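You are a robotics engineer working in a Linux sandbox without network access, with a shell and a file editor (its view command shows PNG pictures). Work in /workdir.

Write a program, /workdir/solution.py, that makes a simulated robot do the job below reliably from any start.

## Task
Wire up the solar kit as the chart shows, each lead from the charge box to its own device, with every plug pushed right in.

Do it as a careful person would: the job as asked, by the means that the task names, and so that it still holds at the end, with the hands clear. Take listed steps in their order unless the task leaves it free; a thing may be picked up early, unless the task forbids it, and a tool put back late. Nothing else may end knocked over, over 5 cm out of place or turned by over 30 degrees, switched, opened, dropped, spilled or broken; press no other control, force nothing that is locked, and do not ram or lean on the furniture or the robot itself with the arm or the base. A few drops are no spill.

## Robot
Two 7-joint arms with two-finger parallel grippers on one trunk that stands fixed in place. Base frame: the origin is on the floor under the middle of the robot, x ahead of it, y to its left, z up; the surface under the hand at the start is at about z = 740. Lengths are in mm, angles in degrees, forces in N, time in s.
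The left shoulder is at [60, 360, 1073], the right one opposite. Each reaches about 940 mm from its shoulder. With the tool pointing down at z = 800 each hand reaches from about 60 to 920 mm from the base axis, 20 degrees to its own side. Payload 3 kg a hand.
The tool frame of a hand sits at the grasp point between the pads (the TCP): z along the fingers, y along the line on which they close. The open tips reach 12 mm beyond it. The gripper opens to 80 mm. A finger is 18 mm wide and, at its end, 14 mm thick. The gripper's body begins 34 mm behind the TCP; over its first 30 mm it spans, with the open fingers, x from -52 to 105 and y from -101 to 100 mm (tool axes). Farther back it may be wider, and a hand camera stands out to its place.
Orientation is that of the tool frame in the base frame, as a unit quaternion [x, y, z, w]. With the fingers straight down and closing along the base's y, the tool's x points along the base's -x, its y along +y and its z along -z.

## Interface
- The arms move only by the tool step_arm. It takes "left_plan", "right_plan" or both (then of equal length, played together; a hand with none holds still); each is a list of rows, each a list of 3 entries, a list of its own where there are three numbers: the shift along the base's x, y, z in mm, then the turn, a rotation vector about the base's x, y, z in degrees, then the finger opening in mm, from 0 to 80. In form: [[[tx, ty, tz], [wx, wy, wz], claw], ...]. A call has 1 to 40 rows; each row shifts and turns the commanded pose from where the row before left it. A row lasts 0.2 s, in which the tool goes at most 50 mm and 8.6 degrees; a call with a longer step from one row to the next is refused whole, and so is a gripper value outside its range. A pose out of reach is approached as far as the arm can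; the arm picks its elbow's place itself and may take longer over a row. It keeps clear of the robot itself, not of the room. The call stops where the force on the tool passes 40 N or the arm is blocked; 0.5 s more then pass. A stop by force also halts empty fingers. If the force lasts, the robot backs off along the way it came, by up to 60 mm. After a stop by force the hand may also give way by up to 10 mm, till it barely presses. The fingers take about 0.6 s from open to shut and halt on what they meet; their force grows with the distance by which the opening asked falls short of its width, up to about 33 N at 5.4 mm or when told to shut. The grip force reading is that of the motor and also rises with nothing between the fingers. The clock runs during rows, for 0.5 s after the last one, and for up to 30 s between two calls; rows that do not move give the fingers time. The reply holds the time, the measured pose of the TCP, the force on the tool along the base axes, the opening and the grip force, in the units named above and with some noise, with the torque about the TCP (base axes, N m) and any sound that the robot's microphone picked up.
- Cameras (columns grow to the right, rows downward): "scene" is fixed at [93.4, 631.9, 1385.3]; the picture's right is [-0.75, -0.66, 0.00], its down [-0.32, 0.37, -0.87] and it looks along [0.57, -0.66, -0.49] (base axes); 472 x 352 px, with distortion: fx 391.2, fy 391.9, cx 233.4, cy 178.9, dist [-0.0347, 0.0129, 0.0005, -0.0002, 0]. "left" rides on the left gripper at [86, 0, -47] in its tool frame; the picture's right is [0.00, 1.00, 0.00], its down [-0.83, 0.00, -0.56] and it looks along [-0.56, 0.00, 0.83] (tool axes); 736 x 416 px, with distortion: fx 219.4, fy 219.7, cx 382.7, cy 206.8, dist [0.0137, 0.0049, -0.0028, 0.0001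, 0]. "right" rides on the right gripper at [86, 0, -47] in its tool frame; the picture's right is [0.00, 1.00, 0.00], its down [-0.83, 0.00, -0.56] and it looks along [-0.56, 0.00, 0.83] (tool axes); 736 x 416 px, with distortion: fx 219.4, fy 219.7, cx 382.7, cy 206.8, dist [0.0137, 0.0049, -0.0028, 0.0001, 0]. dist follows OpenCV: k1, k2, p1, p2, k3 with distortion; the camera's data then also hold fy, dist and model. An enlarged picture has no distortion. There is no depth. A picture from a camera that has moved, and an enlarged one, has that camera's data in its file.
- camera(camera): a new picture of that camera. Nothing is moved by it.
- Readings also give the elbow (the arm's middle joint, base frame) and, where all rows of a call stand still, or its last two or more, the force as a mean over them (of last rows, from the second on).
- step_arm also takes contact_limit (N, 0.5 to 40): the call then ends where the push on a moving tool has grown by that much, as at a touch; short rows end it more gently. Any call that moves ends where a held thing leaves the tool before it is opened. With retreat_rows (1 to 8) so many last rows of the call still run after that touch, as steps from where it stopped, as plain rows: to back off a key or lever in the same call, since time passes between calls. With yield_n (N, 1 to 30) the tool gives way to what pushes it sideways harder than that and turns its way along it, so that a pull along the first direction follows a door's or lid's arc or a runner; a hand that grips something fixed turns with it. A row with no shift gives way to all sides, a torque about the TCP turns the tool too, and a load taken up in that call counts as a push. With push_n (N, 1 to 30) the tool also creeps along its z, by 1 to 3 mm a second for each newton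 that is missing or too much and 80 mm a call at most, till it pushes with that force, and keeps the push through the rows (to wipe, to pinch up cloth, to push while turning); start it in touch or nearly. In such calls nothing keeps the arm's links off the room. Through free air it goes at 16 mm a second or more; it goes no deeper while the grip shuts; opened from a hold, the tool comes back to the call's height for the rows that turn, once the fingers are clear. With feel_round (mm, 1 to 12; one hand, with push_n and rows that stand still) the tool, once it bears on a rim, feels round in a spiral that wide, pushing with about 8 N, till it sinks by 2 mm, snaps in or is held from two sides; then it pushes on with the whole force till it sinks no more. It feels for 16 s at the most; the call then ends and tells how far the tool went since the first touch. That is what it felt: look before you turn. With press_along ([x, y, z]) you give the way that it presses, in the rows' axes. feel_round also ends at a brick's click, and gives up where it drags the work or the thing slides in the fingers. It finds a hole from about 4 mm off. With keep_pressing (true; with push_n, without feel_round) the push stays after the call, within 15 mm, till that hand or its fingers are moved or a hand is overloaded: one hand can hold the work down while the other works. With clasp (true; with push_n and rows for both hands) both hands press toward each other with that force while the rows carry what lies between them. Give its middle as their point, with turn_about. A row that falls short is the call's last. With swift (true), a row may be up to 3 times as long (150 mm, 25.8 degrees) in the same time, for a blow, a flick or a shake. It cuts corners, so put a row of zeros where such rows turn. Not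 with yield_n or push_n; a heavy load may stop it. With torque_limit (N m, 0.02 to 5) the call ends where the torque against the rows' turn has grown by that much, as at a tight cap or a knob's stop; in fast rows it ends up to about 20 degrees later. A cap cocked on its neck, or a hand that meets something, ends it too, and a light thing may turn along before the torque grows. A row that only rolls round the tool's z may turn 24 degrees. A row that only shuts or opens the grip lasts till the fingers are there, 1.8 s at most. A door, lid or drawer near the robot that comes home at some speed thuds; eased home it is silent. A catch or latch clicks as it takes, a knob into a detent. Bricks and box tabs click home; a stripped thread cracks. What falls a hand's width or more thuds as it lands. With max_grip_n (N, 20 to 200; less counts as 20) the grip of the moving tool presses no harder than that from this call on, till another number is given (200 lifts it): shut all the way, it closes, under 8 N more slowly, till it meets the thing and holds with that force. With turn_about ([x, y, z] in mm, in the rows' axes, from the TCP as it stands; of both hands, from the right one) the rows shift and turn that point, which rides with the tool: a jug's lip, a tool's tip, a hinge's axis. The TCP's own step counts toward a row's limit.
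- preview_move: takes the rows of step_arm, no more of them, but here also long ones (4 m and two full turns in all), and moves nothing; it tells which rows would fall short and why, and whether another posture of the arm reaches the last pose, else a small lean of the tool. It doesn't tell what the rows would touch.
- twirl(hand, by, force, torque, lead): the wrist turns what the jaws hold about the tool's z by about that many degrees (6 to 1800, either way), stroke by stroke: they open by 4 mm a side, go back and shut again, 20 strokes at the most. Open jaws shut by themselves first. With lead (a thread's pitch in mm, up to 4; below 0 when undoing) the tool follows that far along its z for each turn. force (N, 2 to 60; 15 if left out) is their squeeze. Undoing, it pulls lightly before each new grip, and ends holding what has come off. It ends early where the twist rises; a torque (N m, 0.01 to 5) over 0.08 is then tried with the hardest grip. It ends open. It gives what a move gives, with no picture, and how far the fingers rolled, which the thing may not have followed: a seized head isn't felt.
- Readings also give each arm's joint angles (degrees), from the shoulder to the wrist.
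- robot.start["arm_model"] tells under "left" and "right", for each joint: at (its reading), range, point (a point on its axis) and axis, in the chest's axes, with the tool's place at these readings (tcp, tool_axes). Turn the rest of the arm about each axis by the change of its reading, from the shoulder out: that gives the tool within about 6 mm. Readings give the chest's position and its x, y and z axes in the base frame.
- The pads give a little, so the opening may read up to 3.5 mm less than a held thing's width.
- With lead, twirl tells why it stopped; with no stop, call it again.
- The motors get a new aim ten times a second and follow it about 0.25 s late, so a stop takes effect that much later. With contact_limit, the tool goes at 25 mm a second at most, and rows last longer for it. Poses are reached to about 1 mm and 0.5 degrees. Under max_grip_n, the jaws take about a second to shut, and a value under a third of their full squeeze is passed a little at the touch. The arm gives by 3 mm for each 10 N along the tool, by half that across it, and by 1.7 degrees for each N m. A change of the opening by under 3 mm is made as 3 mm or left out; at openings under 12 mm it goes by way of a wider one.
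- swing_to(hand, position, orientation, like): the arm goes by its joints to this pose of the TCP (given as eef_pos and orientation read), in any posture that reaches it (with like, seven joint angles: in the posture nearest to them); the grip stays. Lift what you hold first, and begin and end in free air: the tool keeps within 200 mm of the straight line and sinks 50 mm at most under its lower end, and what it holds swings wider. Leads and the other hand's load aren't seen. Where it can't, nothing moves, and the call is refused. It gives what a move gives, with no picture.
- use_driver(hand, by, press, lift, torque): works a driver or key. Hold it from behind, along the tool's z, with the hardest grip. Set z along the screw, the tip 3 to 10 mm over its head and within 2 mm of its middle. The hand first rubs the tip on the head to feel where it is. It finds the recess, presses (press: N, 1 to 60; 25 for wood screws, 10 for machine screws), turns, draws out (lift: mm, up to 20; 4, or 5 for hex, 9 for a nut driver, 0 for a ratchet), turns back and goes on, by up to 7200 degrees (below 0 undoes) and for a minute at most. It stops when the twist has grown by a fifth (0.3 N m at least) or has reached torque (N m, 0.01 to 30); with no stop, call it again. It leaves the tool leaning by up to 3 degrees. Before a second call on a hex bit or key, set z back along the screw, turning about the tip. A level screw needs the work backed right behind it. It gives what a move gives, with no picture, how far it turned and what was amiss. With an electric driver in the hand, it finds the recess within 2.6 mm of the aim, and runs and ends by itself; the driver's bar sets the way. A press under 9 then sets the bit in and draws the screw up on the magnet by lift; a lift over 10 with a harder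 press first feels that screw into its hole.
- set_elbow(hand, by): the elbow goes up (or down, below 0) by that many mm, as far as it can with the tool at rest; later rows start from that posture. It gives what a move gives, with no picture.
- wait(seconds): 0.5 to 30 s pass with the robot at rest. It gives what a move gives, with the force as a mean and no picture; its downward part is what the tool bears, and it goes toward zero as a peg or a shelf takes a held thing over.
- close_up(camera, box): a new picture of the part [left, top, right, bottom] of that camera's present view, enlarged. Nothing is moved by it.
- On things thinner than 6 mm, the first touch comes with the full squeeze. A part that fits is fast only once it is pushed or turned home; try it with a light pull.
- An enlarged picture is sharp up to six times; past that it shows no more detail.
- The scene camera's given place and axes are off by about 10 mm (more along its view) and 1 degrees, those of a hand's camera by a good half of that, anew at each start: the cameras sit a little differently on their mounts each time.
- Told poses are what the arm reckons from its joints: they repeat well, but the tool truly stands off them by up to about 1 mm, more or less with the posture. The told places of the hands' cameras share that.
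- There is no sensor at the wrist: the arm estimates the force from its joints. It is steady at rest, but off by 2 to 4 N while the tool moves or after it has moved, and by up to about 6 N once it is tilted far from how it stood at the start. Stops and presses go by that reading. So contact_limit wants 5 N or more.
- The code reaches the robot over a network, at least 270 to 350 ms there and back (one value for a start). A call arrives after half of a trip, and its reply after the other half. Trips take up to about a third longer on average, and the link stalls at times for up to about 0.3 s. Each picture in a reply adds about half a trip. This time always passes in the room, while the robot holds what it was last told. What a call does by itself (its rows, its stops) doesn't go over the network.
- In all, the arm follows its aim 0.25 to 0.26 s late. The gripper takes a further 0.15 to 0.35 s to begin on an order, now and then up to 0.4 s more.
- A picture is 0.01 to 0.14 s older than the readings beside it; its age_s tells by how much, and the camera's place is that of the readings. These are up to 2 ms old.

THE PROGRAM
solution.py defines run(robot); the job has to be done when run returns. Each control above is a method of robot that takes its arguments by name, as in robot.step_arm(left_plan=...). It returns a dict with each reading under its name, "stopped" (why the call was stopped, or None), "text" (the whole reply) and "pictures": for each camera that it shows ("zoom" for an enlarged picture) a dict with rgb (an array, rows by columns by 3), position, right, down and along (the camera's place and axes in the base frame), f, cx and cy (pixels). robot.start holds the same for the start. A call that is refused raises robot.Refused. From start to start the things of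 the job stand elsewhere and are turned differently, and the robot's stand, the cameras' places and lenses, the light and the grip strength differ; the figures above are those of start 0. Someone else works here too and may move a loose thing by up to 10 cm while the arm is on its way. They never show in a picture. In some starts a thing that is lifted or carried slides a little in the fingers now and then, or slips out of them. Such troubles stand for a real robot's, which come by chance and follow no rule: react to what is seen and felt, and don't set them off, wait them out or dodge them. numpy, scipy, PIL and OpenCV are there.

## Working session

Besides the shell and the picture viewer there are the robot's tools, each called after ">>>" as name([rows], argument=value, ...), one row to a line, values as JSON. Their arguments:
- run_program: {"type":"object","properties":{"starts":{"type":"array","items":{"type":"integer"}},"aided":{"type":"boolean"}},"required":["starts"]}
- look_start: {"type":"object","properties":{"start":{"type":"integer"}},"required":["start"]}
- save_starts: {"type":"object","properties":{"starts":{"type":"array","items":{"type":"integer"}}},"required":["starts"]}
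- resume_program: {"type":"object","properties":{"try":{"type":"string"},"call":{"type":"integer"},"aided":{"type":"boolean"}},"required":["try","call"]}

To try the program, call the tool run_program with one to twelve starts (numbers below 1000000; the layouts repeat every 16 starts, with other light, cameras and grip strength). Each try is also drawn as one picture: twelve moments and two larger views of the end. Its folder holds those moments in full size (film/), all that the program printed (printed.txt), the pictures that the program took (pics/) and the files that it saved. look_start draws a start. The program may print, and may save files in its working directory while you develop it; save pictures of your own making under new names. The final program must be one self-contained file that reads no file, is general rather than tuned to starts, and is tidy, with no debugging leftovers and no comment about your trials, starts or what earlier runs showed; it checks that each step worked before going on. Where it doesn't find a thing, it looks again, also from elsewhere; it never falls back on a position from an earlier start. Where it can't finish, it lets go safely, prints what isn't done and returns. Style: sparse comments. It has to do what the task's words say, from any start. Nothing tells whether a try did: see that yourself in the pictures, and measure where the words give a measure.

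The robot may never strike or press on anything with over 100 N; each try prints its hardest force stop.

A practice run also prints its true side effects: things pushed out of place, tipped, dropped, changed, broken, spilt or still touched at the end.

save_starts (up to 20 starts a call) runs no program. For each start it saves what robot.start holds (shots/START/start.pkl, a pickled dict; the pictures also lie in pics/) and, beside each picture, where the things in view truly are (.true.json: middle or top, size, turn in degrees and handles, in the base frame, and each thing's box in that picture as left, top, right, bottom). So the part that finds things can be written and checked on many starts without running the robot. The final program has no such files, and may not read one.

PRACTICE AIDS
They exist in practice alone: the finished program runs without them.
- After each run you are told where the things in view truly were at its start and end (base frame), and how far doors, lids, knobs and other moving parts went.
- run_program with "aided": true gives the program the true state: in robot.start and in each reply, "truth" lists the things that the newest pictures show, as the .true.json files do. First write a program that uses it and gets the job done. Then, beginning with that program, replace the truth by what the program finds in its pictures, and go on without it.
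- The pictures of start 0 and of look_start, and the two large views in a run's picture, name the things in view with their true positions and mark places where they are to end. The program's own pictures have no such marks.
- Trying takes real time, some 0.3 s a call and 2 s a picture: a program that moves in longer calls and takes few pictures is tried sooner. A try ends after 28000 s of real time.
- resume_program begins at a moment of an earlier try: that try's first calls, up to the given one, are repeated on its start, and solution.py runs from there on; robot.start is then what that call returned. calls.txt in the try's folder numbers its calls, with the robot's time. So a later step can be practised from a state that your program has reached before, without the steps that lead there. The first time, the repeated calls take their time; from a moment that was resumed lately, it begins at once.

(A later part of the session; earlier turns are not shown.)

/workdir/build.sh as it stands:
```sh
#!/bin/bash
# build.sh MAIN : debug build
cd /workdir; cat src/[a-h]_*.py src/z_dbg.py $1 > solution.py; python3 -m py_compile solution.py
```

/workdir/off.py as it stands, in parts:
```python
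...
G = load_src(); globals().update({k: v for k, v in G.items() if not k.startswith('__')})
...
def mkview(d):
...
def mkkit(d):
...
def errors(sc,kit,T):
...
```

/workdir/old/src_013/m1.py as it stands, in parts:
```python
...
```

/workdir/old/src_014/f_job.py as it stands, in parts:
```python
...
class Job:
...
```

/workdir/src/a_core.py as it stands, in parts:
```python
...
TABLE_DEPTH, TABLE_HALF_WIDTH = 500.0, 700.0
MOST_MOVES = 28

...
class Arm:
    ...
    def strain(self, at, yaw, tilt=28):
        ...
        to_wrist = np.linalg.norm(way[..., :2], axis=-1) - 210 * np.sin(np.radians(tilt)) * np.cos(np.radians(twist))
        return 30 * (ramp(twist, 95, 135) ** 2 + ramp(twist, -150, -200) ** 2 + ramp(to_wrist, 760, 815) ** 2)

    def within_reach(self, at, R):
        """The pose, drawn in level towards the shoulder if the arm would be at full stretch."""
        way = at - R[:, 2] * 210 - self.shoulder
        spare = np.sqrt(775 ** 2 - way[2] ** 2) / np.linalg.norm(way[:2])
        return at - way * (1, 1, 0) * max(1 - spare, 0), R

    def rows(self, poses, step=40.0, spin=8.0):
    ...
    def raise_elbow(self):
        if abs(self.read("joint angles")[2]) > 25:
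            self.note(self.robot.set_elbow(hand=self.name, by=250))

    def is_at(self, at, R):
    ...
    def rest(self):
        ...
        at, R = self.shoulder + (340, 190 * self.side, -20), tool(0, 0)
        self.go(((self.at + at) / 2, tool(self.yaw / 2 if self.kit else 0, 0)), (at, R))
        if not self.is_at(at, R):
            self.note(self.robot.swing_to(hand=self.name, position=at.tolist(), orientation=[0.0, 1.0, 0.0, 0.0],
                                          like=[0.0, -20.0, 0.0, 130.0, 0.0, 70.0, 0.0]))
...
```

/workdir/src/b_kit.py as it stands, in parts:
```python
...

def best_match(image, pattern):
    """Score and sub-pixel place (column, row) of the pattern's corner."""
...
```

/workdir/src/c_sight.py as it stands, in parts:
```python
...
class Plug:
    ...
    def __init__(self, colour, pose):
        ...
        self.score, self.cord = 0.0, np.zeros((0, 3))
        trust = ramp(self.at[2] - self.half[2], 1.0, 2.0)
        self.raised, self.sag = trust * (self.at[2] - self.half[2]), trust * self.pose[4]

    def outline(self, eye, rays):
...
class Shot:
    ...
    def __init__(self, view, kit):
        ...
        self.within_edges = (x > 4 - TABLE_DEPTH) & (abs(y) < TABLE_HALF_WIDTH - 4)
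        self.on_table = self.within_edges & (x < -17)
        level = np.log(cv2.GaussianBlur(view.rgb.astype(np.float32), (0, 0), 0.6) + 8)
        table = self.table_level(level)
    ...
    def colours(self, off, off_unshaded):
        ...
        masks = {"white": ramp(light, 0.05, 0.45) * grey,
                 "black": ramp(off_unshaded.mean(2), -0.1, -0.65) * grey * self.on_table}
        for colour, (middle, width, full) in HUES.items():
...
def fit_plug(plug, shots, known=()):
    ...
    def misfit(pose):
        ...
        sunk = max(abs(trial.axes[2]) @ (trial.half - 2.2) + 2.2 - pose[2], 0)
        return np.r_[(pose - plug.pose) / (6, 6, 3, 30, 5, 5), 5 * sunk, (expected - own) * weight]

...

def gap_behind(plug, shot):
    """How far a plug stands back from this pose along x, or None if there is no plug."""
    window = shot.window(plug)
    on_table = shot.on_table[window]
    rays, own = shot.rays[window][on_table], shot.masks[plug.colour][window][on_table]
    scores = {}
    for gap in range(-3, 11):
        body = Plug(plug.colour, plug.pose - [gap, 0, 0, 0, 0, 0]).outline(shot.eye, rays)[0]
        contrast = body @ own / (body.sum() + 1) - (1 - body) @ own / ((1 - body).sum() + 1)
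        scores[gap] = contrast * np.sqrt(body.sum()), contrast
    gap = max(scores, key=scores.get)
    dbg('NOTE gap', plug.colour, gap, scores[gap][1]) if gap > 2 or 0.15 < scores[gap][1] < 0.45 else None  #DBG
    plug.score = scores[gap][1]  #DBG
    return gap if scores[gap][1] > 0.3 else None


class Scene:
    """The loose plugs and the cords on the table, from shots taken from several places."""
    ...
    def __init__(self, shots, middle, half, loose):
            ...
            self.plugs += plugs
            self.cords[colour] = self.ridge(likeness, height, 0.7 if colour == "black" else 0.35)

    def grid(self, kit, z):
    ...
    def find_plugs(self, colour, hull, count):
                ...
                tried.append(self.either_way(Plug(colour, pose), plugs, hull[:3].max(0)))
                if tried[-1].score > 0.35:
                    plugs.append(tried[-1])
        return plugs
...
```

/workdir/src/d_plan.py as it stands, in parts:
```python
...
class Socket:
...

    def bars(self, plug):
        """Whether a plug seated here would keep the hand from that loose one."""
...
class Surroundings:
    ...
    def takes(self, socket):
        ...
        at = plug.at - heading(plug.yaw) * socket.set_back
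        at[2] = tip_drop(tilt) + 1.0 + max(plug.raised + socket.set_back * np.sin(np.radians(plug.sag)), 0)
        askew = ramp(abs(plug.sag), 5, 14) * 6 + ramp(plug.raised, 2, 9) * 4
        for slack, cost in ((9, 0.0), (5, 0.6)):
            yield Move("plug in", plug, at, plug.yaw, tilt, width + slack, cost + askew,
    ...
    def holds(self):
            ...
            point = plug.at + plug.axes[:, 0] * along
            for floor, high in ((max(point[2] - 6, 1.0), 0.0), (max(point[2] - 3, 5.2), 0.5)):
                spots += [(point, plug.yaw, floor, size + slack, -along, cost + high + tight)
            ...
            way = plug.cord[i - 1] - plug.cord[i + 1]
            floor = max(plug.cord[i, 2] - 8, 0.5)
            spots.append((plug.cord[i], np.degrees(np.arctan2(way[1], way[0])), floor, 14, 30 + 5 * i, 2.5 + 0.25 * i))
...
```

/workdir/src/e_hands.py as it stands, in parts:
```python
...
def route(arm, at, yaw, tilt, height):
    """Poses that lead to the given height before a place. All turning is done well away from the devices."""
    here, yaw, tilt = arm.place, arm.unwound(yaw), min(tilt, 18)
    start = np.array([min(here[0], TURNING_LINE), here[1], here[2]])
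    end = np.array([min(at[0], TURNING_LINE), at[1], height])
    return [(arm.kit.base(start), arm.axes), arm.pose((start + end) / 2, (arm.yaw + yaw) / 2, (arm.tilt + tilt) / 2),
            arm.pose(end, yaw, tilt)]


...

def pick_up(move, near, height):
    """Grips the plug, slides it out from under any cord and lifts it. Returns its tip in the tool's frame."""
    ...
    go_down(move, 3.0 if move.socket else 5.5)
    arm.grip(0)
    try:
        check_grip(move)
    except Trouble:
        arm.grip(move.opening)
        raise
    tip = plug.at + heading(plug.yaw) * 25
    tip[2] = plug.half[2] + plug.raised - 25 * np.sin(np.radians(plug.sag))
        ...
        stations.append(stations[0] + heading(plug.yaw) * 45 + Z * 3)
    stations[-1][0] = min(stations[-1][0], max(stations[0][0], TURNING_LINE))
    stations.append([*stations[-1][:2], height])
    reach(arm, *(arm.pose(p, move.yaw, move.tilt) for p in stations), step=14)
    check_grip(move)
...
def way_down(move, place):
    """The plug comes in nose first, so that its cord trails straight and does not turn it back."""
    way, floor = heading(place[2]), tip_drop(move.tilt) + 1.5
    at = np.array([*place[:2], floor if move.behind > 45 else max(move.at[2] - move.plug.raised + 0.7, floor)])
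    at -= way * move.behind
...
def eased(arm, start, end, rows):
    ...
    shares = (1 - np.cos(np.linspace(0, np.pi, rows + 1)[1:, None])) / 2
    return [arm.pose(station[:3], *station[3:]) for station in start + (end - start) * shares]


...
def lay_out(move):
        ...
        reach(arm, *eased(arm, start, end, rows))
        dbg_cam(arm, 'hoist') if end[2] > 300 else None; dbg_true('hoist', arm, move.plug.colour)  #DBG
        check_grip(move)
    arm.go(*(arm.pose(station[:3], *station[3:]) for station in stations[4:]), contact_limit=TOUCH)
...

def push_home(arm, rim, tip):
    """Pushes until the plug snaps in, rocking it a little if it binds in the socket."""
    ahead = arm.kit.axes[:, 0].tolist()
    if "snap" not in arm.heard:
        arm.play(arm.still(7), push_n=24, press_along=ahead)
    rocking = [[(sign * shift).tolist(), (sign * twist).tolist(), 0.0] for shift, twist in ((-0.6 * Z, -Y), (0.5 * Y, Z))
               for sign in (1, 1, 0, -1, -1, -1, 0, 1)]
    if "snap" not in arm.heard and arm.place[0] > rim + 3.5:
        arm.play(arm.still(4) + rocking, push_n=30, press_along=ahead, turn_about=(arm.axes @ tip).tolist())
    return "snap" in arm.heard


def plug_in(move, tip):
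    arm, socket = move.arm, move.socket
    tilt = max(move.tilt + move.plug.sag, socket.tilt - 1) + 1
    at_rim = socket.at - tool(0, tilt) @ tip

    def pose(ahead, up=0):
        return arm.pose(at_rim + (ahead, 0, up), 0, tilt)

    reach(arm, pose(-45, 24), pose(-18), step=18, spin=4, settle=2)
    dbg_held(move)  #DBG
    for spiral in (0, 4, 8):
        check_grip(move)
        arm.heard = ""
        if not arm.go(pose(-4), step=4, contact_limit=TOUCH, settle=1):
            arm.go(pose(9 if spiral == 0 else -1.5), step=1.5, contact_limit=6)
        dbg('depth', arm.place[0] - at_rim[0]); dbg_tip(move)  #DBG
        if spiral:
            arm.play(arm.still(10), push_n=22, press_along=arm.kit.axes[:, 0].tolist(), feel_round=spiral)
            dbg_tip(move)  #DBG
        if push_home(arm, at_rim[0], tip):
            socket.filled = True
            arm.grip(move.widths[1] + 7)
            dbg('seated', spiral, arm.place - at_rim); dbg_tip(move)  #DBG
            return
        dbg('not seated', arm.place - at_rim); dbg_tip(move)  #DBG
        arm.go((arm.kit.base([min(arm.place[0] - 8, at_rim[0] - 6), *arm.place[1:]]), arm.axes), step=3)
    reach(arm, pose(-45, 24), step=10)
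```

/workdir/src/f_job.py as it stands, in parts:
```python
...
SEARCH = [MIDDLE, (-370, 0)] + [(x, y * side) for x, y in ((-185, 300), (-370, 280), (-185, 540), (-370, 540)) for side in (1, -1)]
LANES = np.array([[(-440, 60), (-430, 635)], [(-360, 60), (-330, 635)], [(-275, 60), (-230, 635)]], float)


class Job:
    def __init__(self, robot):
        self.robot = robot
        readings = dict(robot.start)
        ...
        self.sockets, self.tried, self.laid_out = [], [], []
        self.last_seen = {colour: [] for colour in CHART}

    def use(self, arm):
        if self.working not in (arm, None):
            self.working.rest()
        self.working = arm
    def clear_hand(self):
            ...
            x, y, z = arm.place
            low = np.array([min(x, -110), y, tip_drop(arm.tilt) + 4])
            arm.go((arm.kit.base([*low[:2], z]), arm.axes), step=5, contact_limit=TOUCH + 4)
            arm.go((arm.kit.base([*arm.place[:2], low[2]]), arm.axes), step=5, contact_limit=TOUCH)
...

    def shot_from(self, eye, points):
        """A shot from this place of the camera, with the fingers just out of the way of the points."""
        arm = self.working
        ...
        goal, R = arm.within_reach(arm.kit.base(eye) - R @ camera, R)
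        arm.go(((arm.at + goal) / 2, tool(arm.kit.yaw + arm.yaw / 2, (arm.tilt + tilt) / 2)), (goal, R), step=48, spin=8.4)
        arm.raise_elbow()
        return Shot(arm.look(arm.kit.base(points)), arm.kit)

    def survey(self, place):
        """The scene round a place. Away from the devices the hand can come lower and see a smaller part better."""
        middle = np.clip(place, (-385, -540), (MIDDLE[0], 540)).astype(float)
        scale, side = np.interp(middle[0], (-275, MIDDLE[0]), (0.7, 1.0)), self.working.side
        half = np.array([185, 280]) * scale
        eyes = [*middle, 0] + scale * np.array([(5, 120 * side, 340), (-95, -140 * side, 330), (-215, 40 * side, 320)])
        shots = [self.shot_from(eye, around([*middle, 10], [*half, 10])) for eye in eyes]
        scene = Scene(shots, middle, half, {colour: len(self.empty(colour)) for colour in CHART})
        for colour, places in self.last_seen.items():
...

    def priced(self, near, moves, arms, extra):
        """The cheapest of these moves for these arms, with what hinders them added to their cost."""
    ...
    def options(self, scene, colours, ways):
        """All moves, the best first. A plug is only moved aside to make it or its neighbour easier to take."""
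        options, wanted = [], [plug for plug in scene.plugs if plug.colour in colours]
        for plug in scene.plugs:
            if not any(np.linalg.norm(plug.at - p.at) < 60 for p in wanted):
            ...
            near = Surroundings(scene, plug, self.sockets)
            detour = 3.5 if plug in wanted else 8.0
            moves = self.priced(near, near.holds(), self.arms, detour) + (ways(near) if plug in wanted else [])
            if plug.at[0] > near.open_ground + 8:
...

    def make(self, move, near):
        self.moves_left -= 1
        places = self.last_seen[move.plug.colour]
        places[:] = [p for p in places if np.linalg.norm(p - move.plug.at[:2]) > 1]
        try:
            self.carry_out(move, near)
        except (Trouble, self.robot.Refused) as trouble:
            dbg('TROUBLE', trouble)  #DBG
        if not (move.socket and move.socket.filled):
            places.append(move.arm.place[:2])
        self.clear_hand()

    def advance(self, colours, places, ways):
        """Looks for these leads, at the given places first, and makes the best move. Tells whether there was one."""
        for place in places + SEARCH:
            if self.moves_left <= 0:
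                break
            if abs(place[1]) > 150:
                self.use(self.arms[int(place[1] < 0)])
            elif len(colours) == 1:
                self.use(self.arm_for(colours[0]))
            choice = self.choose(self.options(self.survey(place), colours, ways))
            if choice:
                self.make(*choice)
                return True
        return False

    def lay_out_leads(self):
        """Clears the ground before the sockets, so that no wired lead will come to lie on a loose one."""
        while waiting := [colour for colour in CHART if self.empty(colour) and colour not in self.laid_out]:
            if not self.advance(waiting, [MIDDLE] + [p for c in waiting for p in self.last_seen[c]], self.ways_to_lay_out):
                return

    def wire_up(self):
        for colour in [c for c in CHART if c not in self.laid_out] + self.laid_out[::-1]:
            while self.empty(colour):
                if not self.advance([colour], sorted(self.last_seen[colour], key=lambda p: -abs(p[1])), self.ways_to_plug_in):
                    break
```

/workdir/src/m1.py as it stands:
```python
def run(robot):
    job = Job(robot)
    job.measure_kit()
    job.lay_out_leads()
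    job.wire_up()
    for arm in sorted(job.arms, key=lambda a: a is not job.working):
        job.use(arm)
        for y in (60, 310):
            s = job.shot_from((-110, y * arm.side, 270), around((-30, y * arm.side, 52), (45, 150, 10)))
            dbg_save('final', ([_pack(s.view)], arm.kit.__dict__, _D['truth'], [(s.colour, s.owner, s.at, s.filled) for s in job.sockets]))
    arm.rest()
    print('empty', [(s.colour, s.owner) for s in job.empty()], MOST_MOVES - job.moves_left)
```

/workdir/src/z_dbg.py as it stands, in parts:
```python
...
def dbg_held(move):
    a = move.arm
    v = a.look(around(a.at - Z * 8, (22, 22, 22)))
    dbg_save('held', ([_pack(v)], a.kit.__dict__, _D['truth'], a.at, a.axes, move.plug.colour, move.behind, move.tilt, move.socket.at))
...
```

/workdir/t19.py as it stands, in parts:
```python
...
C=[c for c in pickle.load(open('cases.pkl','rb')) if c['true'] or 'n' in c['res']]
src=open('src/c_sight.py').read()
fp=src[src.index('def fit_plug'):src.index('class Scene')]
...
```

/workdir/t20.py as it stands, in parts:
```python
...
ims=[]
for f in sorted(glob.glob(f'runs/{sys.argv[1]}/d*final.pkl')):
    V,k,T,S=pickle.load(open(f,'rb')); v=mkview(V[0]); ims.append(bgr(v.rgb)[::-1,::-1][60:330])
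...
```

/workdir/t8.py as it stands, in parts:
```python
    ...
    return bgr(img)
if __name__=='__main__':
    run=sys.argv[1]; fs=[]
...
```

View /workdir/v/final.png

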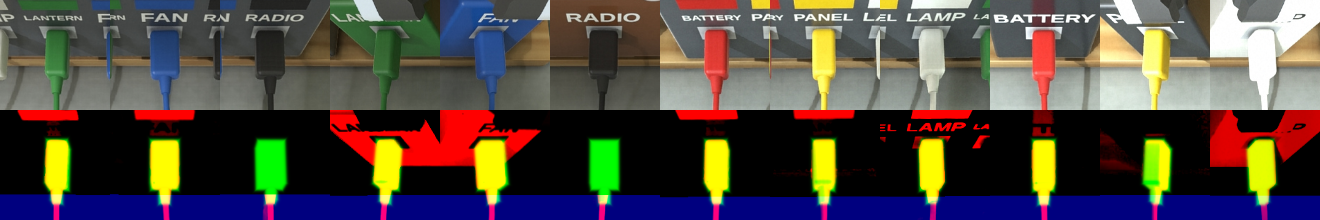

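```bash
cd /workdir && python3 - <<'E'
from sub import sub
sub('C','''        self.on_table = self.within_edges & (x < -17)
''','''        self.on_table, self.before_kit = self.within_edges & (x < -17), x < 0
''')
sub('C','* grey * self.on_table}','* grey * self.before_kit}')
s=open('src/c_sight.py').read()
a=s.index('def gap_behind'); b=s.index('class Scene')
s=s[:a]+'''def gap_behind(plug, shot):
    """How far a plug stands back from this pose along x, or None if there is no plug."""
    window = shot.window(plug)
    plain = shot.before_kit[window]
    rays, own = shot.rays[window][plain], shot.masks[plug.colour][window][plain]
    scores = {}
    for gap in range(-3, 11):
        body = Plug(plug.colour, plug.pose - [gap, 0, 0, 0, 0, 0]).outline(shot.eye, rays)[0]
        scores[gap] = body @ own / np.sqrt(body @ body + 1), body @ own / (body.sum() + 1)
    gap = max(scores, key=scores.get)
    plug.score = scores[gap][1]  #DBG
    return gap if scores[gap][1] > 0.3 else None


'''+s[b:]
open('src/c_sight.py','w').write(s)
E
python3 t21.py '01[45]*'
```

```text
('black', False) 17 [(0.26, None, '015:0c'), (0.28, None, '015:4c')] []
('black', True) 22 [(0.04, None, '014:8r'), (0.18, None, '014:0c'), (0.4, 1, '014:2c')] [-1, 0, 1, 4]
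('blue', False) 14 [(0.0, None, '015:9c'), (0.0, None, '015:9f')] []
('blue', True) 25 [(0.0, None, '014:15c'), (0.68, 0, '015:7c'), (0.79, -1, '015:4c')] [-2, -1, 0]
('green', False) 22 [(0.0, None, '015:9c'), (0.0, None, '015:9l')] []
('green', True) 17 [(0.71, 1, '015:7c'), (0.79, 1, '014:15l'), (0.81, 1, '014:6l')] [-1, 0, 1]
('red', False) 6 [(0.0, None, '015:13c'), (0.0, None, '015:9c')] []
('red', True) 35 [(0.0, None, '014:7b'), (0.0, None, '014:7c'), (0.41, 10, '015:5c')] [-1, 0, 1, 10]
('white', False) 4 [(0.0, None, '014:7c'), (0.0, None, '014:8l')] []
('white', True) 37 [(0.43, 10, '015:15c'), (0.47, 10, '015:14c'), (0.72, 2, '015:5c')] [-1, 0, 1, 2, 10]
('yellow', False) 21 [(0.0, None, '015:7p'), (0.01, None, '015:15p')] []
('yellow', True) 20 [(0.44, 10, '014:7c'), (0.56, 0, '015:8p'), (0.57, 0, '014:8p')] [-1, 0, 1, 10]
```

```bash
cd /workdir && cat > t22.py <<'E'
from off import *
ims=[]
for arg in sys.argv[1:]:
  r,n,c,o_=arg.split(':')
  for f in sorted(glob.glob(f'runs/{r}_start{n}/d*final.pkl')):
    V,k,T,S=pickle.load(open(f,'rb')); kit=mkkit(k); sh=Shot(mkview(V[0]),kit)
    for s in S:
        s=Socket(*s)
        if s.colour==c and s.owner[0]==o_ and s.at[1]*sh.eye[1]>0 and (s.owner=='charge box')==(abs(sh.eye[1])<150):
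            w=sh.window(s.plug); m=sh.masks[s.colour][w]; o=s.plug.outline(sh.eye,sh.rays[w].reshape(-1,3))[0].reshape(m.shape)
            print(arg,sh.eye,gap_behind(s.plug,sh),s.plug.score,m.shape)
            if not m.size: continue
            a=bgr(sh.view.rgb[w]); b=bgr(np.dstack([m,o,sh.before_kit[w]*.5])*255)
            ims.append(cv2.resize(np.vstack([b,a])[::-1,::-1],(110,220)))
cv2.imwrite('v/final.png',np.hstack(ims))
E
python3 t22.py 015:5:red:c 015:15:white:c 015:14:white:c 014:15:blue:c 014:2:black:c 015:4:black:c 015:0:black:c 014:0:black:c 015:8:black:c
```

```text
015:5:red:c [-175.61   93.12  269.66] 10 0.40969263691763996 (173, 157)
015:15:white:c [-186.53   96.63  269.7 ] 10 0.43170706623722344 (184, 170)
015:14:white:c [-190.43  107.33  270.15] 10 0.47245543479900604 (169, 170)
014:15:blue:c [-111.03  -60.3   270.78] None 0.0 (163, 156)
014:2:black:c [-117.69  -69.99  267.85] 1 0.40018899911419914 (154, 153)
015:4:black:c [-143.17  -72.76  270.1 ] None 0.27699847182449505 (158, 153)
015:0:black:c [-157.47  -83.98  270.01] None 0.25909104834263075 (153, 153)
014:0:black:c [-128.98  -89.66  276.23] None 0.1781900106785526 (155, 153)
015:8:black:c [-109.16  -60.37  270.28] 0 0.8196461307093303 (155, 156)
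```

View /workdir/v/final.png

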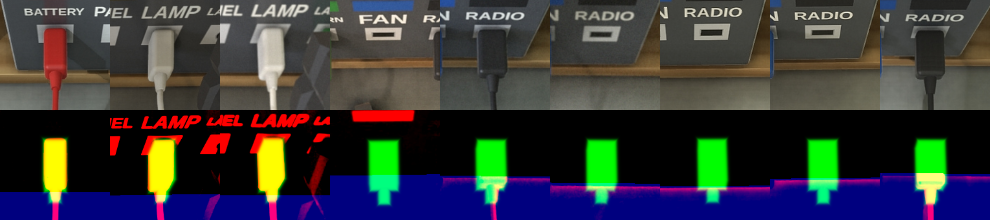

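```bash
cd /workdir && grep -c "heard: pop" runs/01[345]*/dbg.txt | grep -v ":0"; grep -h -B4 "heard: pop" runs/014_start15/dbg.txt | sed 's/ q \[[^]]*\]//' | cut -c1-170; cp old/src_015/c_sight.py src/c_sight.py
cat > t21.py <<'E'
from off import *
R={}; last=[0]
bm=G['best_match']
def spy(*a):
    r=bm(*a); last[0]=r[0]; return r
G['best_match']=spy
for d in sorted(glob.glob(f'runs/{sys.argv[1]}')):
  for f in sorted(glob.glob(d+'/d*final.pkl')):
    V,k,T,S=pickle.load(open(f,'rb')); kit=mkkit(k); v=mkview(V[0]); eye=kit.local(v.at)
    for s in S:
        s=Socket(*s)
        if s.at[1]*eye[1]>0 and (s.owner=='charge box')==(abs(eye[1])<150):
            g=find_plate(v,kit.base(s.at),kit.yaw,s.colour in FLAT,pale=s.owner=='lamp'); R.setdefault((s.colour,s.filled),[]).append((round(float(last[0]),2),d[5:].replace('_start',':')+s.owner[:1]))
for k in sorted(R):
    a=sorted(R[k],key=lambda r:r[0]); print(k,len(a),a[-4:] if k[1] else a[:5])
E
python3 t21.py '01[45]*'
```

```text
runs/013_start0/dbg.txt:1
runs/014_start0/dbg.txt:1
runs/014_start15/dbg.txt:1
runs/014_start8/dbg.txt:1
935   mv r [-204.3 -124.    61.8] y47 t0.0 w 13.1 F [ 3  3 -2] 
938   mv r [-203.9 -123.5   18.1] y47 t0.1 w 13.1 F [5 1 1] 
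941   mv r [-202.1 -122.9   18.8] y47 t-0.1 w 23.4 F [ 0 -1 -1] 
944   mv r [-191.7 -120.3  152.8] y47 t-0.1 w 23.9 F [ 8  2 -9] stopped in row 7 (right hand): the force on the tool passed its limit at 45 N (the readings are from after
947   mv r [-116.1 -118.5  260.2] y0 t-23.5 w 79.8 F [-2 -1 -1] heard: pop
('black', False) 17 [(0.92, '015:4r'), (0.93, '015:3r'), (0.93, '015:5r'), (0.93, '015:6r'), (0.93, '015:9r')]
('black', True) 22 [(0.56, '015:15r'), (0.57, '015:11r'), (0.94, '014:0c'), (0.95, '014:8r')]
('blue', False) 14 [(0.0, '014:7f'), (0.89, '015:9f'), (0.91, '015:3f'), (0.92, '015:5f'), (0.92, '015:6f')]
('blue', True) 25 [(0.58, '015:14f'), (0.59, '015:11f'), (0.61, '015:8f'), (0.93, '014:15c')]
('green', False) 22 [(0.0, '014:7l'), (0.25, '014:0l'), (0.9, '015:6l'), (0.9, '015:9c'), (0.93, '015:9l')]
('green', True) 17 [(0.41, '015:7c'), (0.43, '015:14c'), (0.43, '015:8l'), (0.44, '014:2c')]
('red', False) 6 [(0.96, '014:8b'), (0.96, '015:9c'), (0.97, '014:6c'), (0.97, '014:6b'), (0.97, '014:8c')]
('red', True) 35 [(0.52, '015:8b'), (0.53, '015:5b'), (0.53, '015:6b'), (0.55, '014:2b')]
('white', False) 4 [(0.0, '014:8l'), (0.32, '014:7l'), (0.95, '014:7c'), (0.97, '014:7l')]
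('white', True) 37 [(0.45, '015:14c'), (0.46, '015:11l'), (0.47, '015:5c'), (0.51, '015:15c')]
('yellow', False) 21 [(0.1, '014:7p'), (0.46, '014:0p'), (0.79, '015:15p'), (0.94, '015:11p'), (0.94, '015:13p')]
('yellow', True) 20 [(0.43, '015:8c'), (0.46, '014:10c'), (0.47, '014:6c'), (0.48, '014:2c')]
```

```bash
cd /workdir
python3 - <<'E'
from sub import sub
# ---- core
sub('A','MOST_MOVES = 28','MOST_MOVES = 30')
sub('A','''        return 30 * (ramp(twist, 95, 135) ** 2 + ramp(twist, -150, -200) ** 2 + ramp(to_wrist, 760, 815) ** 2)
''','''        return 30 * (ramp(twist, 95, 135) ** 2 + ramp(twist, -150, -200) ** 2
                     + ramp(to_wrist, 760, 815) ** 2 + ramp(to_wrist, 270, 220) ** 2)
''')
sub('A','''        """The pose, drawn in level towards the shoulder if the arm would be at full stretch."""
        way = at - R[:, 2] * 210 - self.shoulder
        spare = np.sqrt(775 ** 2 - way[2] ** 2) / np.linalg.norm(way[:2])
        return at - way * (1, 1, 0) * max(1 - spare, 0), R
''','''        """The pose, shifted level if the arm would be folded tight or at full stretch there."""
        way = at - R[:, 2] * 210 - self.shoulder
        level = np.linalg.norm(way[:2])
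        least, most = (np.sqrt(max(radius ** 2 - way[2] ** 2, 0)) for radius in (335, 775))
        return at + way * (1, 1, 0) * (np.clip(level, least, most) / level - 1), R

    def halfway(self, start, end, yaw, tilt):
        """The pose by which the hand passes between two places in the kit's frame as it takes on this yaw and tilt."""
        return self.within_reach(*self.pose((start + end) / 2, (self.yaw + self.unwound(yaw)) / 2, (self.tilt + tilt) / 2))
''')
sub('A','''        if abs(self.read("joint angles")[2]) > 25:
            self.note(self.robot.set_elbow(hand=self.name, by=250))
''','''        aside = np.cross(Z, self.at - self.axes[:, 2] * 210 - self.shoulder)
        if abs((self.read("elbow") - self.shoulder) @ aside) > 110 * np.linalg.norm(aside):
            self.note(self.robot.set_elbow(hand=self.name, by=250))

    @property
    def contorted(self):
        return (abs(self.read("joint angles")[[0, 2, 4]]) > 105).any()
''')
sub('A','''        self.go(((self.at + at) / 2, tool(self.yaw / 2 if self.kit else 0, 0)), (at, R))
        if not self.is_at(at, R):
''','''        self.go(self.within_reach((self.at + at) / 2, tool(self.yaw / 2 if self.kit else 0, 0)), (at, R))
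        if self.contorted or not self.is_at(at, R):
''')
# ---- sight
sub('C','''        trust = ramp(self.at[2] - self.half[2], 1.0, 2.0)
        self.raised, self.sag = trust * (self.at[2] - self.half[2]), trust * self.pose[4]
''','''        trust = ramp(self.at[2] - self.half[2], 0.3, 1.0)
        self.raised, self.sag = trust * (self.at[2] - self.half[2]), trust * self.pose[4]

    def overlaps(self, point):
        return (abs((point - self.at) @ self.axes) < 2 * self.half - (-6, 3, 3)).all()
''')
sub('C','(6, 6, 3, 30, 5, 5)','(6, 6, 5, 30, 10, 5)')
sub('C','''                if tried[-1].score > 0.35:
''','''                if tried[-1].score > 0.35 and not any(plug.overlaps(tried[-1].at) for plug in plugs):
''')
E
cat > t23.py <<'E'
# real against phantom plugs in the saved surveys
from t8 import *
from multiprocessing import Pool
def one(f):
    V,kit,T,sc,job=load(f); out=[]
    for p,e in errors(sc,kit,T or []):
        out.append((f[5:-11].replace('_start',':').replace('/d0',':'),p.colour,p.pose,p.score,p.other,e,(abs(p.at[:2]-sc.middle)/sc.half).max(),p.sag,p.raised))
    return out
if __name__=='__main__':
    F=sorted(glob.glob(f'runs/{sys.argv[1]}/d*survey.pkl'))[::int(sys.argv[2])]
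    R=sum(Pool(2).map(one,F),[]); pickle.dump(R,open('t23.pkl','wb')); print(len(F),len(R))
    for c in PAINT:
        r=[x for x in R if x[1]==c]; good=[x for x in r if x[5] is not None and np.linalg.norm(x[5][:2])<5 and abs(wrap(2*x[5][3]))<30]
        if good: print(c,len(r),len(good),'score',np.percentile([x[3] for x in good],[0,2,10,50]),'err',np.std([x[5][:2] for x in good],0))
        else: print(c,len(r),np.percentile([x[3] for x in r],[0,2,10,50]))
        bad=[x for x in r if c!='blue' and (x[5] is None or np.linalg.norm(x[5][:2])>=5)]
        for x in sorted(bad,key=lambda x:x[3])[:7]: print('   ',x[0],x[2][:4].round(),'%.2f'%x[3],None if x[5] is None else x[5][:2].round(),'edge %.1f'%x[6])
E
time OMP_NUM_THREADS=1 python3 t23.py '015*' 2
```

```text
179 756
red 136 136 score [0.71 0.74 0.78 0.8 ] err [0.88 0.65]
yellow 84 84 score [0.57 0.58 0.67 0.77] err [0.83 0.83]
white 116 111 score [0.44 0.58 0.71 0.78] err [1.09 0.97]
    015:4:17 [-337.  -62.    8.  161.] 0.41 [-61. 110.] edge 0.8
green 90 90 score [0.76 0.78 0.79 0.82] err [0.87 0.86]
blue 138 [0.64 0.7  0.75 0.8 ]
black 192 157 score [0.52 0.54 0.6  0.67] err [0.96 1.21]
    015:11:17 [-340.   67.    6.  252.] 0.35 [-113. -107.] edge 0.8
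    015:14:41 [-228. -212.    7.  312.] 0.35 [ -59. -233.] edge 0.8
    015:3:11 [-320. -186.    6.  226.] 0.35 [86. 55.] edge 0.7
    015:8:20 [-328.  623.    7.  245.] 0.35 [-636. -279.] edge 0.6
    015:14:22 [-340.  608.    6.   87.] 0.36 [675. 108.] edge 0.7
    015:7:32 [-411.   67.    9.   40.] 0.36 [104.  79.] edge 0.3
    015:5:19 [-357.  -61.   11.   86.] 0.38 [ 5. 84.] edge 0.9
real	1m52.316s
user	3m36.990s
sys	0m1.471s
```

```bash
cd /workdir && python3 - <<'E'
import pickle,numpy as np
R=pickle.load(open('t23.pkl','rb'))
bad=[x for x in R if x[1]!='blue' and (x[5] is None or np.linalg.norm(x[5][:2])>=5)]
for x in sorted(bad,key=lambda x:-x[3])[:14]:
    o=[(round(np.linalg.norm(y[2][:2]-x[2][:2])),y[1]) for y in R if y[0]==x[0] and y is not x]
    print(x[0],x[1],x[2][:4].round(),'%.2f'%x[3],None if x[5] is None else x[5][:2].round(),'edge %.1f'%x[6],min(o) if o else '')
print('flipped or skew',[(x[0],x[1],x[2][:3].round().tolist(),round(x[3],2),round(x[4],2),round(x[5][3]),round(x[6],1)) for x in R if x[5] is not None and np.linalg.norm(x[5][:2])<5 and abs(x[5][3])>12 and x[4]<0.1])
print('low margin',sorted([(round(x[4],3),x[0],x[1],round(x[6],1)) for x in R if x[4]<0.06 and x[3]>.5])[:20])
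E
```

```text
015:7:36 black [-440.  -71.    6.  259.] 0.68 [10.  2.] edge 1.1 (24, 'black')
015:7:36 black [-459.  -57.    7.  228.] 0.53 [ 10. -17.] edge 1.2 (24, 'black')
015:0:33 black [-356.  -68.    6.   96.] 0.52 [-18. 143.] edge 0.8 (8, 'blue')
015:11:38 black [-424.  -80.    6.   86.] 0.51 [-10. 408.] edge 0.5 (7, 'green')
015:0:37 black [-356.  -65.    8.   91.] 0.49 [-97. 143.] edge 0.8 (7, 'blue')
015:9:28 black [-376.  -87.    6.  231.] 0.48 [ 83. -63.] edge 1.0 (10, 'green')
015:6:39 black [-357.  -69.    8.  100.] 0.47 [-73. 135.] edge 0.9 (8, 'blue')
015:6:29 black [-356.  -75.    6.  105.] 0.46 [ 67. 206.] edge 0.9 (12, 'blue')
015:4:33 black [-426.  -84.    6.   86.] 0.46 [-17.  74.] edge 0.6 (10, 'green')
015:11:33 black [-354.  -69.    6.   93.] 0.46 [ 31. 143.] edge 0.8 (10, 'blue')
015:14:38 black [-349.  -80.    6.   90.] 0.46 [-82. 103.] edge 0.7 (9, 'green')
015:0:01 black [-150.  133.    6.  281.] 0.45 [7. 5.] edge 0.5 (26, 'black')
015:7:13 black [-357.   57.    6.   88.] 0.44 [121. -78.] edge 0.9 (6, 'white')
015:9:38 black [-418.  612.    6.   91.] 0.43 [675. 136.] edge 0.6 (10, 'red')
flipped or skew [('015:0:07', 'black', [-153.0, 142.0, 6.0], np.float64(0.5), np.float64(0.08), -151, np.float64(0.5)), ('015:15:01', 'black', [-56.0, -53.0, 6.0], np.float64(0.61), np.float64(0.01), 146, np.float64(0.7)), ('015:9:20', 'green', [-376.0, -77.0, 7.0], np.float64(0.85), np.float64(0.09), 13, np.float64(1.0)), ('015:9:30', 'green', [-376.0, -77.0, 9.0], np.float64(0.84), np.float64(0.1), 14, np.float64(1.0)), ('015:9:49', 'green', [-376.0, -76.0, 7.0], np.float64(0.79), np.float64(0.1), 13, np.float64(0.9))]
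low margin [(np.float64(0.014), '015:15:01', 'black', np.float64(0.7)), (np.float64(0.042), '015:0:45', 'green', np.float64(0.8)), (np.float64(0.043), '015:11:48', 'yellow', np.float64(1.1))]
```

```bash
cd /workdir && python3 - <<'E'
from sub import sub
sub('C','''    def overlaps(self, point):
        return (abs((point - self.at) @ self.axes) < 2 * self.half - (-6, 3, 3)).all()
''','''    def overlaps(self, other):
        return (abs((other.at - self.at) @ self.axes) < self.half + other.half - (1, 2.5, 5)).all()
''')
sub('C','''tried[-1].score > 0.35 and not any(plug.overlaps(tried[-1].at) for plug in plugs):''','''tried[-1].score > 0.42 and not any(plug.overlaps(tried[-1]) for plug in self.plugs + plugs):''')
# ---- plan
sub('D','''        at[2] = tip_drop(tilt) + 1.0 + max(plug.raised + socket.set_back * np.sin(np.radians(plug.sag)), 0)
        askew = ramp(abs(plug.sag), 5, 14) * 6 + ramp(plug.raised, 2, 9) * 4
''','''        at[2] = tip_drop(tilt) + 1.2 + max(plug.raised + socket.set_back * np.sin(np.radians(plug.sag)), 0)
        askew = 6 * (ramp(plug.sag, -6, -14) + ramp(plug.sag, 18, 28) + ramp(plug.raised, 7, 14))
''')
sub('D','((max(point[2] - 6, 1.0), 0.0), (max(point[2] - 3, 5.2), 0.5))','((max(point[2] - 5, 2.6), 0.0), (max(point[2] - 3, 5.5), 0.5))')
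sub('D','floor = max(plug.cord[i, 2] - 8, 0.5)','floor = max(plug.cord[i, 2] - 8, 1.0)')
# ---- hands
sub('E','''    here, yaw, tilt = arm.place, arm.unwound(yaw), min(tilt, 18)
''','''    here, tilt = arm.place, min(tilt, 18)
''')
sub('E','''    return [(arm.kit.base(start), arm.axes), arm.pose((start + end) / 2, (arm.yaw + yaw) / 2, (arm.tilt + tilt) / 2),
            arm.pose(end, yaw, tilt)]
''','''    return [(arm.kit.base(start), arm.axes), arm.halfway(start, end, yaw, tilt), arm.pose(end, yaw, tilt)]
''')
sub('E','''def pick_up(move, near, height):''','''def topple(move, side):
    """Tips a flat plug that stands on its edge over with one finger."""
    arm, at = move.arm, move.at + Z * (tip_drop(move.tilt) + 11 - move.at[2])
    arm.grip(44)
    arm.go(*(arm.pose(at + heading(move.yaw + 90) * side * aside, move.yaw, move.tilt) for aside in (0, 38, 30)),
           contact_limit=TOUCH)


def pick_up(move, near, height):''')
sub('E','''    arm.grip(0)
    try:
        check_grip(move)
    except Trouble:
        arm.grip(move.opening)
        raise
''','''    width = arm.grip(0)
    if not move.widths[0] <= width <= move.widths[1]:
        arm.grip(move.opening)
        if move.socket and plug.colour in FLAT and abs(width - 11.2) < 1.2:
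            topple(move, np.random.choice((-1, 1)))
        raise Trouble(f"the fingers did not get the {plug.colour} plug as they should")
''')
sub('E','''    stations[-1][0] = min(stations[-1][0], max(stations[0][0], TURNING_LINE))
    stations.append([*stations[-1][:2], height])
''','''    stations.append(np.append((stations[-1] - heading(plug.yaw) * 15 * bool(move.socket))[:2], height))
    for station in stations:
        station[0] = min(station[0], max(stations[0][0], TURNING_LINE))
''')
sub('E','''    way, floor = heading(place[2]), tip_drop(move.tilt) + 1.5
''','''    way, floor = heading(place[2]), tip_drop(move.tilt) + 2.6
''')
sub('E','''    return [arm.pose(station[:3], *station[3:]) for station in start + (end - start) * shares]
''','''    return [arm.within_reach(*arm.pose(station[:3], *station[3:])) for station in start + (end - start) * shares]
''')
sub('E','''        dbg_cam(arm, 'hoist') if end[2] > 300 else None; dbg_true('hoist', arm, move.plug.colour)  #DBG
''','')
s=open('src/e_hands.py').read()
s=s[:s.index('def push_home')]+'''def push_home(arm, rim, tip):
    """Pushes until the plug snaps in. One that binds is rocked about its tip, with its tail lowered by and by."""
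    ahead = arm.kit.axes[:, 0].tolist()
    if "snap" not in arm.heard:
        arm.play(arm.still(7), push_n=24, press_along=ahead)
    rocking = [[(sign * shift).tolist(), (sign * twist).tolist(), 0.0] for shift, twist in ((-0.6 * Z, -Y), (0.5 * Y, Z))
               for sign in (1, 1, 0, -1, -1, -1, 0, 1)]
    for lean in (0, 4, 4, 4, -15):
        if "snap" in arm.heard or arm.kit.local(arm.at + arm.axes @ tip)[0] < rim + 1.5:
            break
        leaning = [[[0.0] * 3, [0.0, -lean / 6, 0.0], 0.0]] * 6
        arm.play(leaning + rocking, push_n=30, press_along=ahead, turn_about=(arm.axes @ tip).tolist())
        dbg('NOTE lean%d' % lean); dbg_tip(_D['move'])  #DBG
    return "snap" in arm.heard


def plug_in(move, tip):
    arm, socket = move.arm, move.socket
    tilt = max(move.tilt + move.plug.sag, socket.tilt - 1) + 1
    at_rim = socket.at - tool(0, tilt) @ tip

    def pose(ahead, up=0):
        return arm.pose(at_rim + (ahead, 0, up), 0, tilt)

    reach(arm, pose(-45, 24), pose(-18), step=18, spin=4, settle=2)
    dbg_held(move)  #DBG
    for spiral in (0, 4, 8):
        check_grip(move)
        if not arm.go(pose(-4), step=4, contact_limit=TOUCH, settle=1):
            arm.go(pose(9 if spiral == 0 else -1.5), step=1.5, contact_limit=6)
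        dbg('depth', arm.place[0] - at_rim[0]); dbg_tip(move)  #DBG
        if spiral:
            arm.play(arm.still(10), push_n=22, press_along=arm.kit.axes[:, 0].tolist(), feel_round=spiral)
            dbg_tip(move)  #DBG
        if push_home(arm, socket.at[0], tip):
            socket.filled = True
            arm.grip(move.widths[1] + 7)
            dbg('seated', spiral, arm.place - at_rim); dbg_tip(move)  #DBG
            return
        dbg('not seated', arm.place - at_rim); dbg_tip(move)  #DBG
        arm.go((arm.kit.base(arm.place - X * 20), arm.axes), step=3, settle=1)
    reach(arm, pose(-45, 24), step=10)
'''
open('src/e_hands.py','w').write(s)
sub('Z',"    a = move.arm\n","    a = move.arm; _D['move'] = move\n")
# ---- job
sub('F','''LANES = np.array([[(-440, 60), (-430, 635)], [(-360, 60), (-330, 635)], [(-275, 60), (-230, 635)]], float)
''','''LANES = np.array([[(-420, 60), (-365, 635)], [(-335, 60), (-290, 635)], [(-250, 60), (-215, 635)]], float)


def survey_middle(place):
    return np.clip(place[:2], (-385, -540), (MIDDLE[0], 540)).astype(float)
''')
sub('F','''        self.last_seen = {colour: [] for colour in CHART}
''','''        self.last_seen = {colour: [] for colour in CHART}
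        self.detours = dict.fromkeys(CHART, 0)
''')
sub('F','''        if self.working not in (arm, None):
''','''        if self.working and (self.working is not arm or arm.contorted):
''')
sub('F','''            low = np.array([min(x, -110), y, tip_drop(arm.tilt) + 4])
''','''            low = arm.kit.local(arm.within_reach(arm.kit.base([min(x, -110), y, tip_drop(arm.tilt) + 4]), arm.axes)[0])
''')
sub('F','''        arm.go(((arm.at + goal) / 2, tool(arm.kit.yaw + arm.yaw / 2, (arm.tilt + tilt) / 2)), (goal, R), step=48, spin=8.4)
        arm.raise_elbow()
        return Shot(arm.look(arm.kit.base(points)), arm.kit)
''','''        arm.go(arm.halfway(arm.place, arm.kit.local(goal), 0, tilt), (goal, R), step=48, spin=8.4)
        arm.raise_elbow()
        return arm.look(arm.kit.base(points))
''')
sub('F','def shot_from(self, eye, points):\n        """A shot from','def view_from(self, eye, points):\n        """A view from')
sub('F','''        middle = np.clip(place, (-385, -540), (MIDDLE[0], 540)).astype(float)
''','''        middle = survey_middle(place)
''')
sub('F','''        shots = [self.shot_from(eye, around([*middle, 10], [*half, 10])) for eye in eyes]
''','''        shots = [Shot(self.view_from(eye, around([*middle, 10], [*half, 10])), self.working.kit) for eye in eyes]
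''')
sub('F','''    def priced(self,''','''    def check_sockets(self):
        """Looks along the row for sockets that have lost their plug. Tells whether all still have theirs."""
        lost = []
        for arm, on_box in product(sorted(self.arms, key=lambda a: a is not self.working), (True, False)):
            row = [s for s in self.sockets if s.at[1] * arm.side > 0 and (s.owner == "charge box") == on_box]
            if any(s.filled for s in row):
                self.use(arm)
                middle = np.mean([s.at for s in row], 0)
                view = self.view_from((-130, middle[1], 260), around(middle - X * 25, (45, 150, 10)))
                dbg_save('final', ([_pack(view)], arm.kit.__dict__, _D['truth'], [(s.colour, s.owner, s.at, s.filled) for s in self.sockets]))  #DBG
                lost += [s for s in row if s.filled and s.shows_empty(view, arm.kit)]
        for socket in lost:
            dbg('NOTE LOST', socket.colour, socket.owner)  #DBG
            socket.filled = False
            self.last_seen[socket.colour].insert(0, socket.at[:2])
        return not lost

    def priced(self,''')
sub('D','''    def bars(self, plug):''','''    def shows_empty(self, view, kit):
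        return find_plate(view, kit.base(self.at), kit.yaw, self.colour in FLAT, pale=self.owner == "lamp") is not None

    def bars(self, plug):''')
sub('F','''        options, wanted = [], [plug for plug in scene.plugs if plug.colour in colours]
''','''        options, wanted = [], [plug for plug in scene.plugs if plug.colour in colours and scene.covers(plug.at)]
''')
sub('F','''            detour = 3.5 if plug in wanted else 8.0
''','''            detour = (3.5 if plug in wanted else 8.0) + 2 * self.detours[plug.colour]
''')
sub('F','''plug.colour in colours and scene.covers(plug.at)]''','''plug.colour in colours and well_seen(scene, plug.at)]''')
sub('F','''

class Job:''','''

def well_seen(scene, place):
    return (abs(survey_middle(place) - scene.middle) < 0.75 * scene.half).all()


class Job:''')
s=open('src/f_job.py').read()
s=s[:s.index('    def make(self')]+'''    def make(self, move, near):
        colour, move.arm.heard = move.plug.colour, ""
        self.moves_left -= 1
        self.detours[colour] = self.detours[colour] + 1 if move.kind in ("lay aside", "draw out") else 0
        self.last_seen[colour] = [p for p in self.last_seen[colour] if np.linalg.norm(p - move.plug.at[:2]) > 1]
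        try:
            self.carry_out(move, near)
        except (Trouble, self.robot.Refused) as trouble:
            print(f"could not {move.kind} the {colour} lead this time: {trouble}")
            dbg('TROUBLE', trouble)  #DBG
        if not (move.socket and move.socket.filled):
            self.last_seen[colour].append(move.arm.place[:2])
        self.clear_hand()
        if "pop" in move.arm.heard:
            self.check_sockets()

    def advance(self, colours, ways, first=()):
        """Looks for these leads, first where they were last seen, and makes the best move. Tells whether there was one."""
        scenes = []
        while self.moves_left > 0:
            known = sorted((p for colour in colours for p in self.last_seen[colour]), key=lambda p: -abs(p[1]))
            place = next((p for p in [*first, *known, *SEARCH] if not any(well_seen(s, p) for s in scenes)), None)
            if place is None:
                break
            if abs(place[1]) > 150:
                self.use(self.arms[int(place[1] < 0)])
            else:
                self.use(self.arm_for(colours[0]) if len(colours) == 1 else self.working)
            scenes.append(self.survey(place))
            choice = self.choose(self.options(scenes[-1], colours, ways))
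            if choice:
                self.make(*choice)
                return True
        return False

    def lay_out_leads(self):
        """Clears the ground before the sockets, so that no wired lead will come to lie on a loose one."""
        while waiting := [colour for colour in CHART if self.empty(colour) and colour not in self.laid_out]:
            if not self.advance(waiting, self.ways_to_lay_out, [MIDDLE]):
                return

    def wire_up(self):
        """The leads that lie nearest to the devices go first."""
        order = [colour for colour in CHART if colour not in self.laid_out] + self.laid_out[::-1]
        while waiting := [colour for colour in order if self.empty(colour)]:
            if not self.advance(waiting[:1], self.ways_to_plug_in):
                order.remove(waiting[0])

    def withdraw(self):
        self.clear_hand()
        if self.working:
            self.working.rest()
'''
open('src/f_job.py','w').write(s)
open('src/m1.py','w').write('''def run(robot):
    job = Job(robot)
    try:
        job.measure_kit()
        job.lay_out_leads()
        for _ in range(3):
            job.wire_up()
            job.check_sockets()
            if not job.empty():
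                break
    except (Trouble, robot.Refused) as trouble:
        print(f"stopped: {trouble}")
    try:
        job.withdraw()
    except (Trouble, robot.Refused) as trouble:
        print(f"the hands may not be clear: {trouble}")
    undone = [f"{colour} lead to the {owner}" for colour in CHART for owner in ("charge box", CHART[colour])
              if not any(s.filled and (s.colour, s.owner) == (colour, owner) for s in job.sockets)]
    print("not done: " + ", ".join(undone) if undone else "all six leads are plugged in")
    print(MOST_MOVES - job.moves_left, 'moves')  #DBG
''')
sub('F','''        """Looks along the row for sockets that have lost their plug. Tells whether all still have theirs."""''','''        """Looks along the row for sockets that have lost their plug."""''')
sub('F','''        return not lost
''','')
sub('C','''            self.cords[colour] = self.ridge(likeness, height, 0.7 if colour == "black" else 0.35)
''','''            self.cords[colour] = self.ridge(likeness, height, 0.7 if colour == "black" else 0.35)
''')
E
./build.sh src/m1.py && cat t7.py && time python3 t7.py 'runs/014*' | cut -c1-250
```

```text
from t8 import *
G['dbg']=lambda *a: print(a[1],a[2][:3],a[3][0],a[4][:2].round().astype(int),a[5].replace('yaw ','y').replace('tilt ','t').replace('open ','o').replace('behind ','b').replace('cost ','c'),end='; ') if a[0]=='MOVE' else None
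def straight(p,n=45): return np.array([[*(p.at-heading(p.yaw)*(30+5*i))[:2],2] for i in range(n)])
for d in sorted(glob.glob(sys.argv[1])):
    f=sorted(glob.glob(d+'/d*survey.pkl'))[0]; print(f)
    V,kit,T,sc,job=load(f); t0=time.time()
    for k in range(14):
        waiting=[c for c in CHART if c not in job.laid_out]
        if not waiting: break
        ch=job.choose(job.options(sc,waiting,job.ways_to_lay_out))
        if ch is None: print('none'); break
        move,sur=ch; p=move.plug; c=p.colour
        sc.plugs.remove(p); sc.cords[c]=sc.cords[c][distances(sc.cords[c][:,:2],np.vstack([p.cord,p.points()])[:,:2])>7]
        if move.kind=='lay out':
            job.laid_out.append(c); sc.plugs=[q for q in sc.plugs if q.colour!=c]; sc.cords[c]=sc.cords[c][:0]
            continue
        if move.kind=='draw out': q=Plug(c,[sur.open_ground,p.at[1],p.half[2],90*np.sign(p.yaw),0,0])
        else:
            pl=sur.resting_places(move,job.arm_for(c))[0]; print('->',pl.astype(int),end='; ')
            q=Plug(c,[*pl[:2],p.half[2],pl[2]+.2*(p.yaw-pl[2]),0,0])
        q.cord=straight(q); sc.plugs.append(q)
    print('%d moves %.1f s'%(k,time.time()-t0))
runs/014_start0/d001_survey.pkl
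lay out gre r [-284   17] y95 t0 o19 b28 c2.4; lay out yel l [-248 -128] y254 t0 o19 b28 c3.7; lay out blu r [-188  -49] y60 t0 o19 b28 c5.2; lay out bla r [-115  153] y69 t20 o19 b28 c6.6; draw out whi r [-55 -80] y0 t35 o0 b0 c9.7; lay out whi l [-
runs/014_start1/d001_survey.pkl
lay out yel l [-239 -160] y285 t0 o19 b0 c2.6; lay out gre r [-254   54] y56 t0 o19 b28 c3.1; lay out bla r [-150   46] y-60 t0 o19 b28 c4.5; draw out red r [-48 117] y0 t35 o0 b0 c8.2; lay out red l [-122  127] y-90 t0 o24 b0 c4.5; draw out whi l [ 
runs/014_start10/d001_survey.pkl
lay out yel l [-240 -156] y293 t0 o19 b0 c2.6; lay out gre r [-262  -33] y106 t0 o19 b0 c2.7; lay out bla r [-156  112] y100 t0 o19 b28 c4.5; lay out blu r [-166  -48] y103 t0 o19 b28 c3.8; draw out whi r [ -66 -152] y0 t35 o0 b0 c7.4; lay out whi l 
runs/014_start15/d001_survey.pkl
lay out yel l [-265  -94] y302 t0 o19 b0 c2.6; lay out gre r [-225  136] y108 t0 o19 b0 c3.4; lay out blu r [-211   12] y57 t0 o19 b28 c3.8; lay out bla r [-52 -48] y14 t20 o35 b-8 c6.8; draw out whi r [-83  23] y0 t35 o0 b0 c7.1; lay out whi l [-122
runs/014_start2/d001_survey.pkl
lay out yel l [-244 -120] y300 t0 o19 b0 c2.5; lay out gre r [-253  164] y82 t0 o19 b28 c3.0; lay out bla r [-164  100] y95 t0 o28 b0 c3.9; lay out blu r [-131 -122] y97 t0 o19 b28 c4.5; lay out red l [-141   10] y-85 t0 o19 b0 c4.8; draw out whi l [
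runs/014_start6/d001_survey.pkl
lay out yel l [-229 -176] y250 t0 o19 b0 c2.8; lay out gre r [-247  100] y99 t0 o19 b0 c3.0; lay out blu r [-119  -65] y114 t0 o19 b28 c4.6; lay out bla r [-169  131] y94 t0 o14 b28 c4.9; lay out whi l [-109 -133] y278 t0 o19 b0 c5.6; lay out red l [
runs/014_start7/d001_survey.pkl
lay out yel l [-242  -83] y279 t0 o19 b0 c2.6; lay out bla r [-199   69] y-54 t0 o19 b28 c4.2; lay out blu r [-153 -143] y93 t0 o19 b28 c4.1; lay out gre r [-218  163] y121 t0 o19 b-8 c4.2; lay out whi l [-100  -65] y65 t20 o19 b28 c5.8; draw out red
runs/014_start8/d001_survey.pkl
lay out yel l [-225 -150] y294 t0 o19 b0 c2.9; lay out gre r [-241  -14] y54 t0 o19 b28 c4.8; lay out blu r [-110  -85] y95 t0 o19 b28 c4.8; draw out whi r [ -72 -168] y0 t35 o0 b0 c8.2; lay out whi l [-122 -152] y270 t0 o24 b0 c4.9; draw out bla l [
real	0m27.478s
user	0m27.694s
sys	0m0.132s
```

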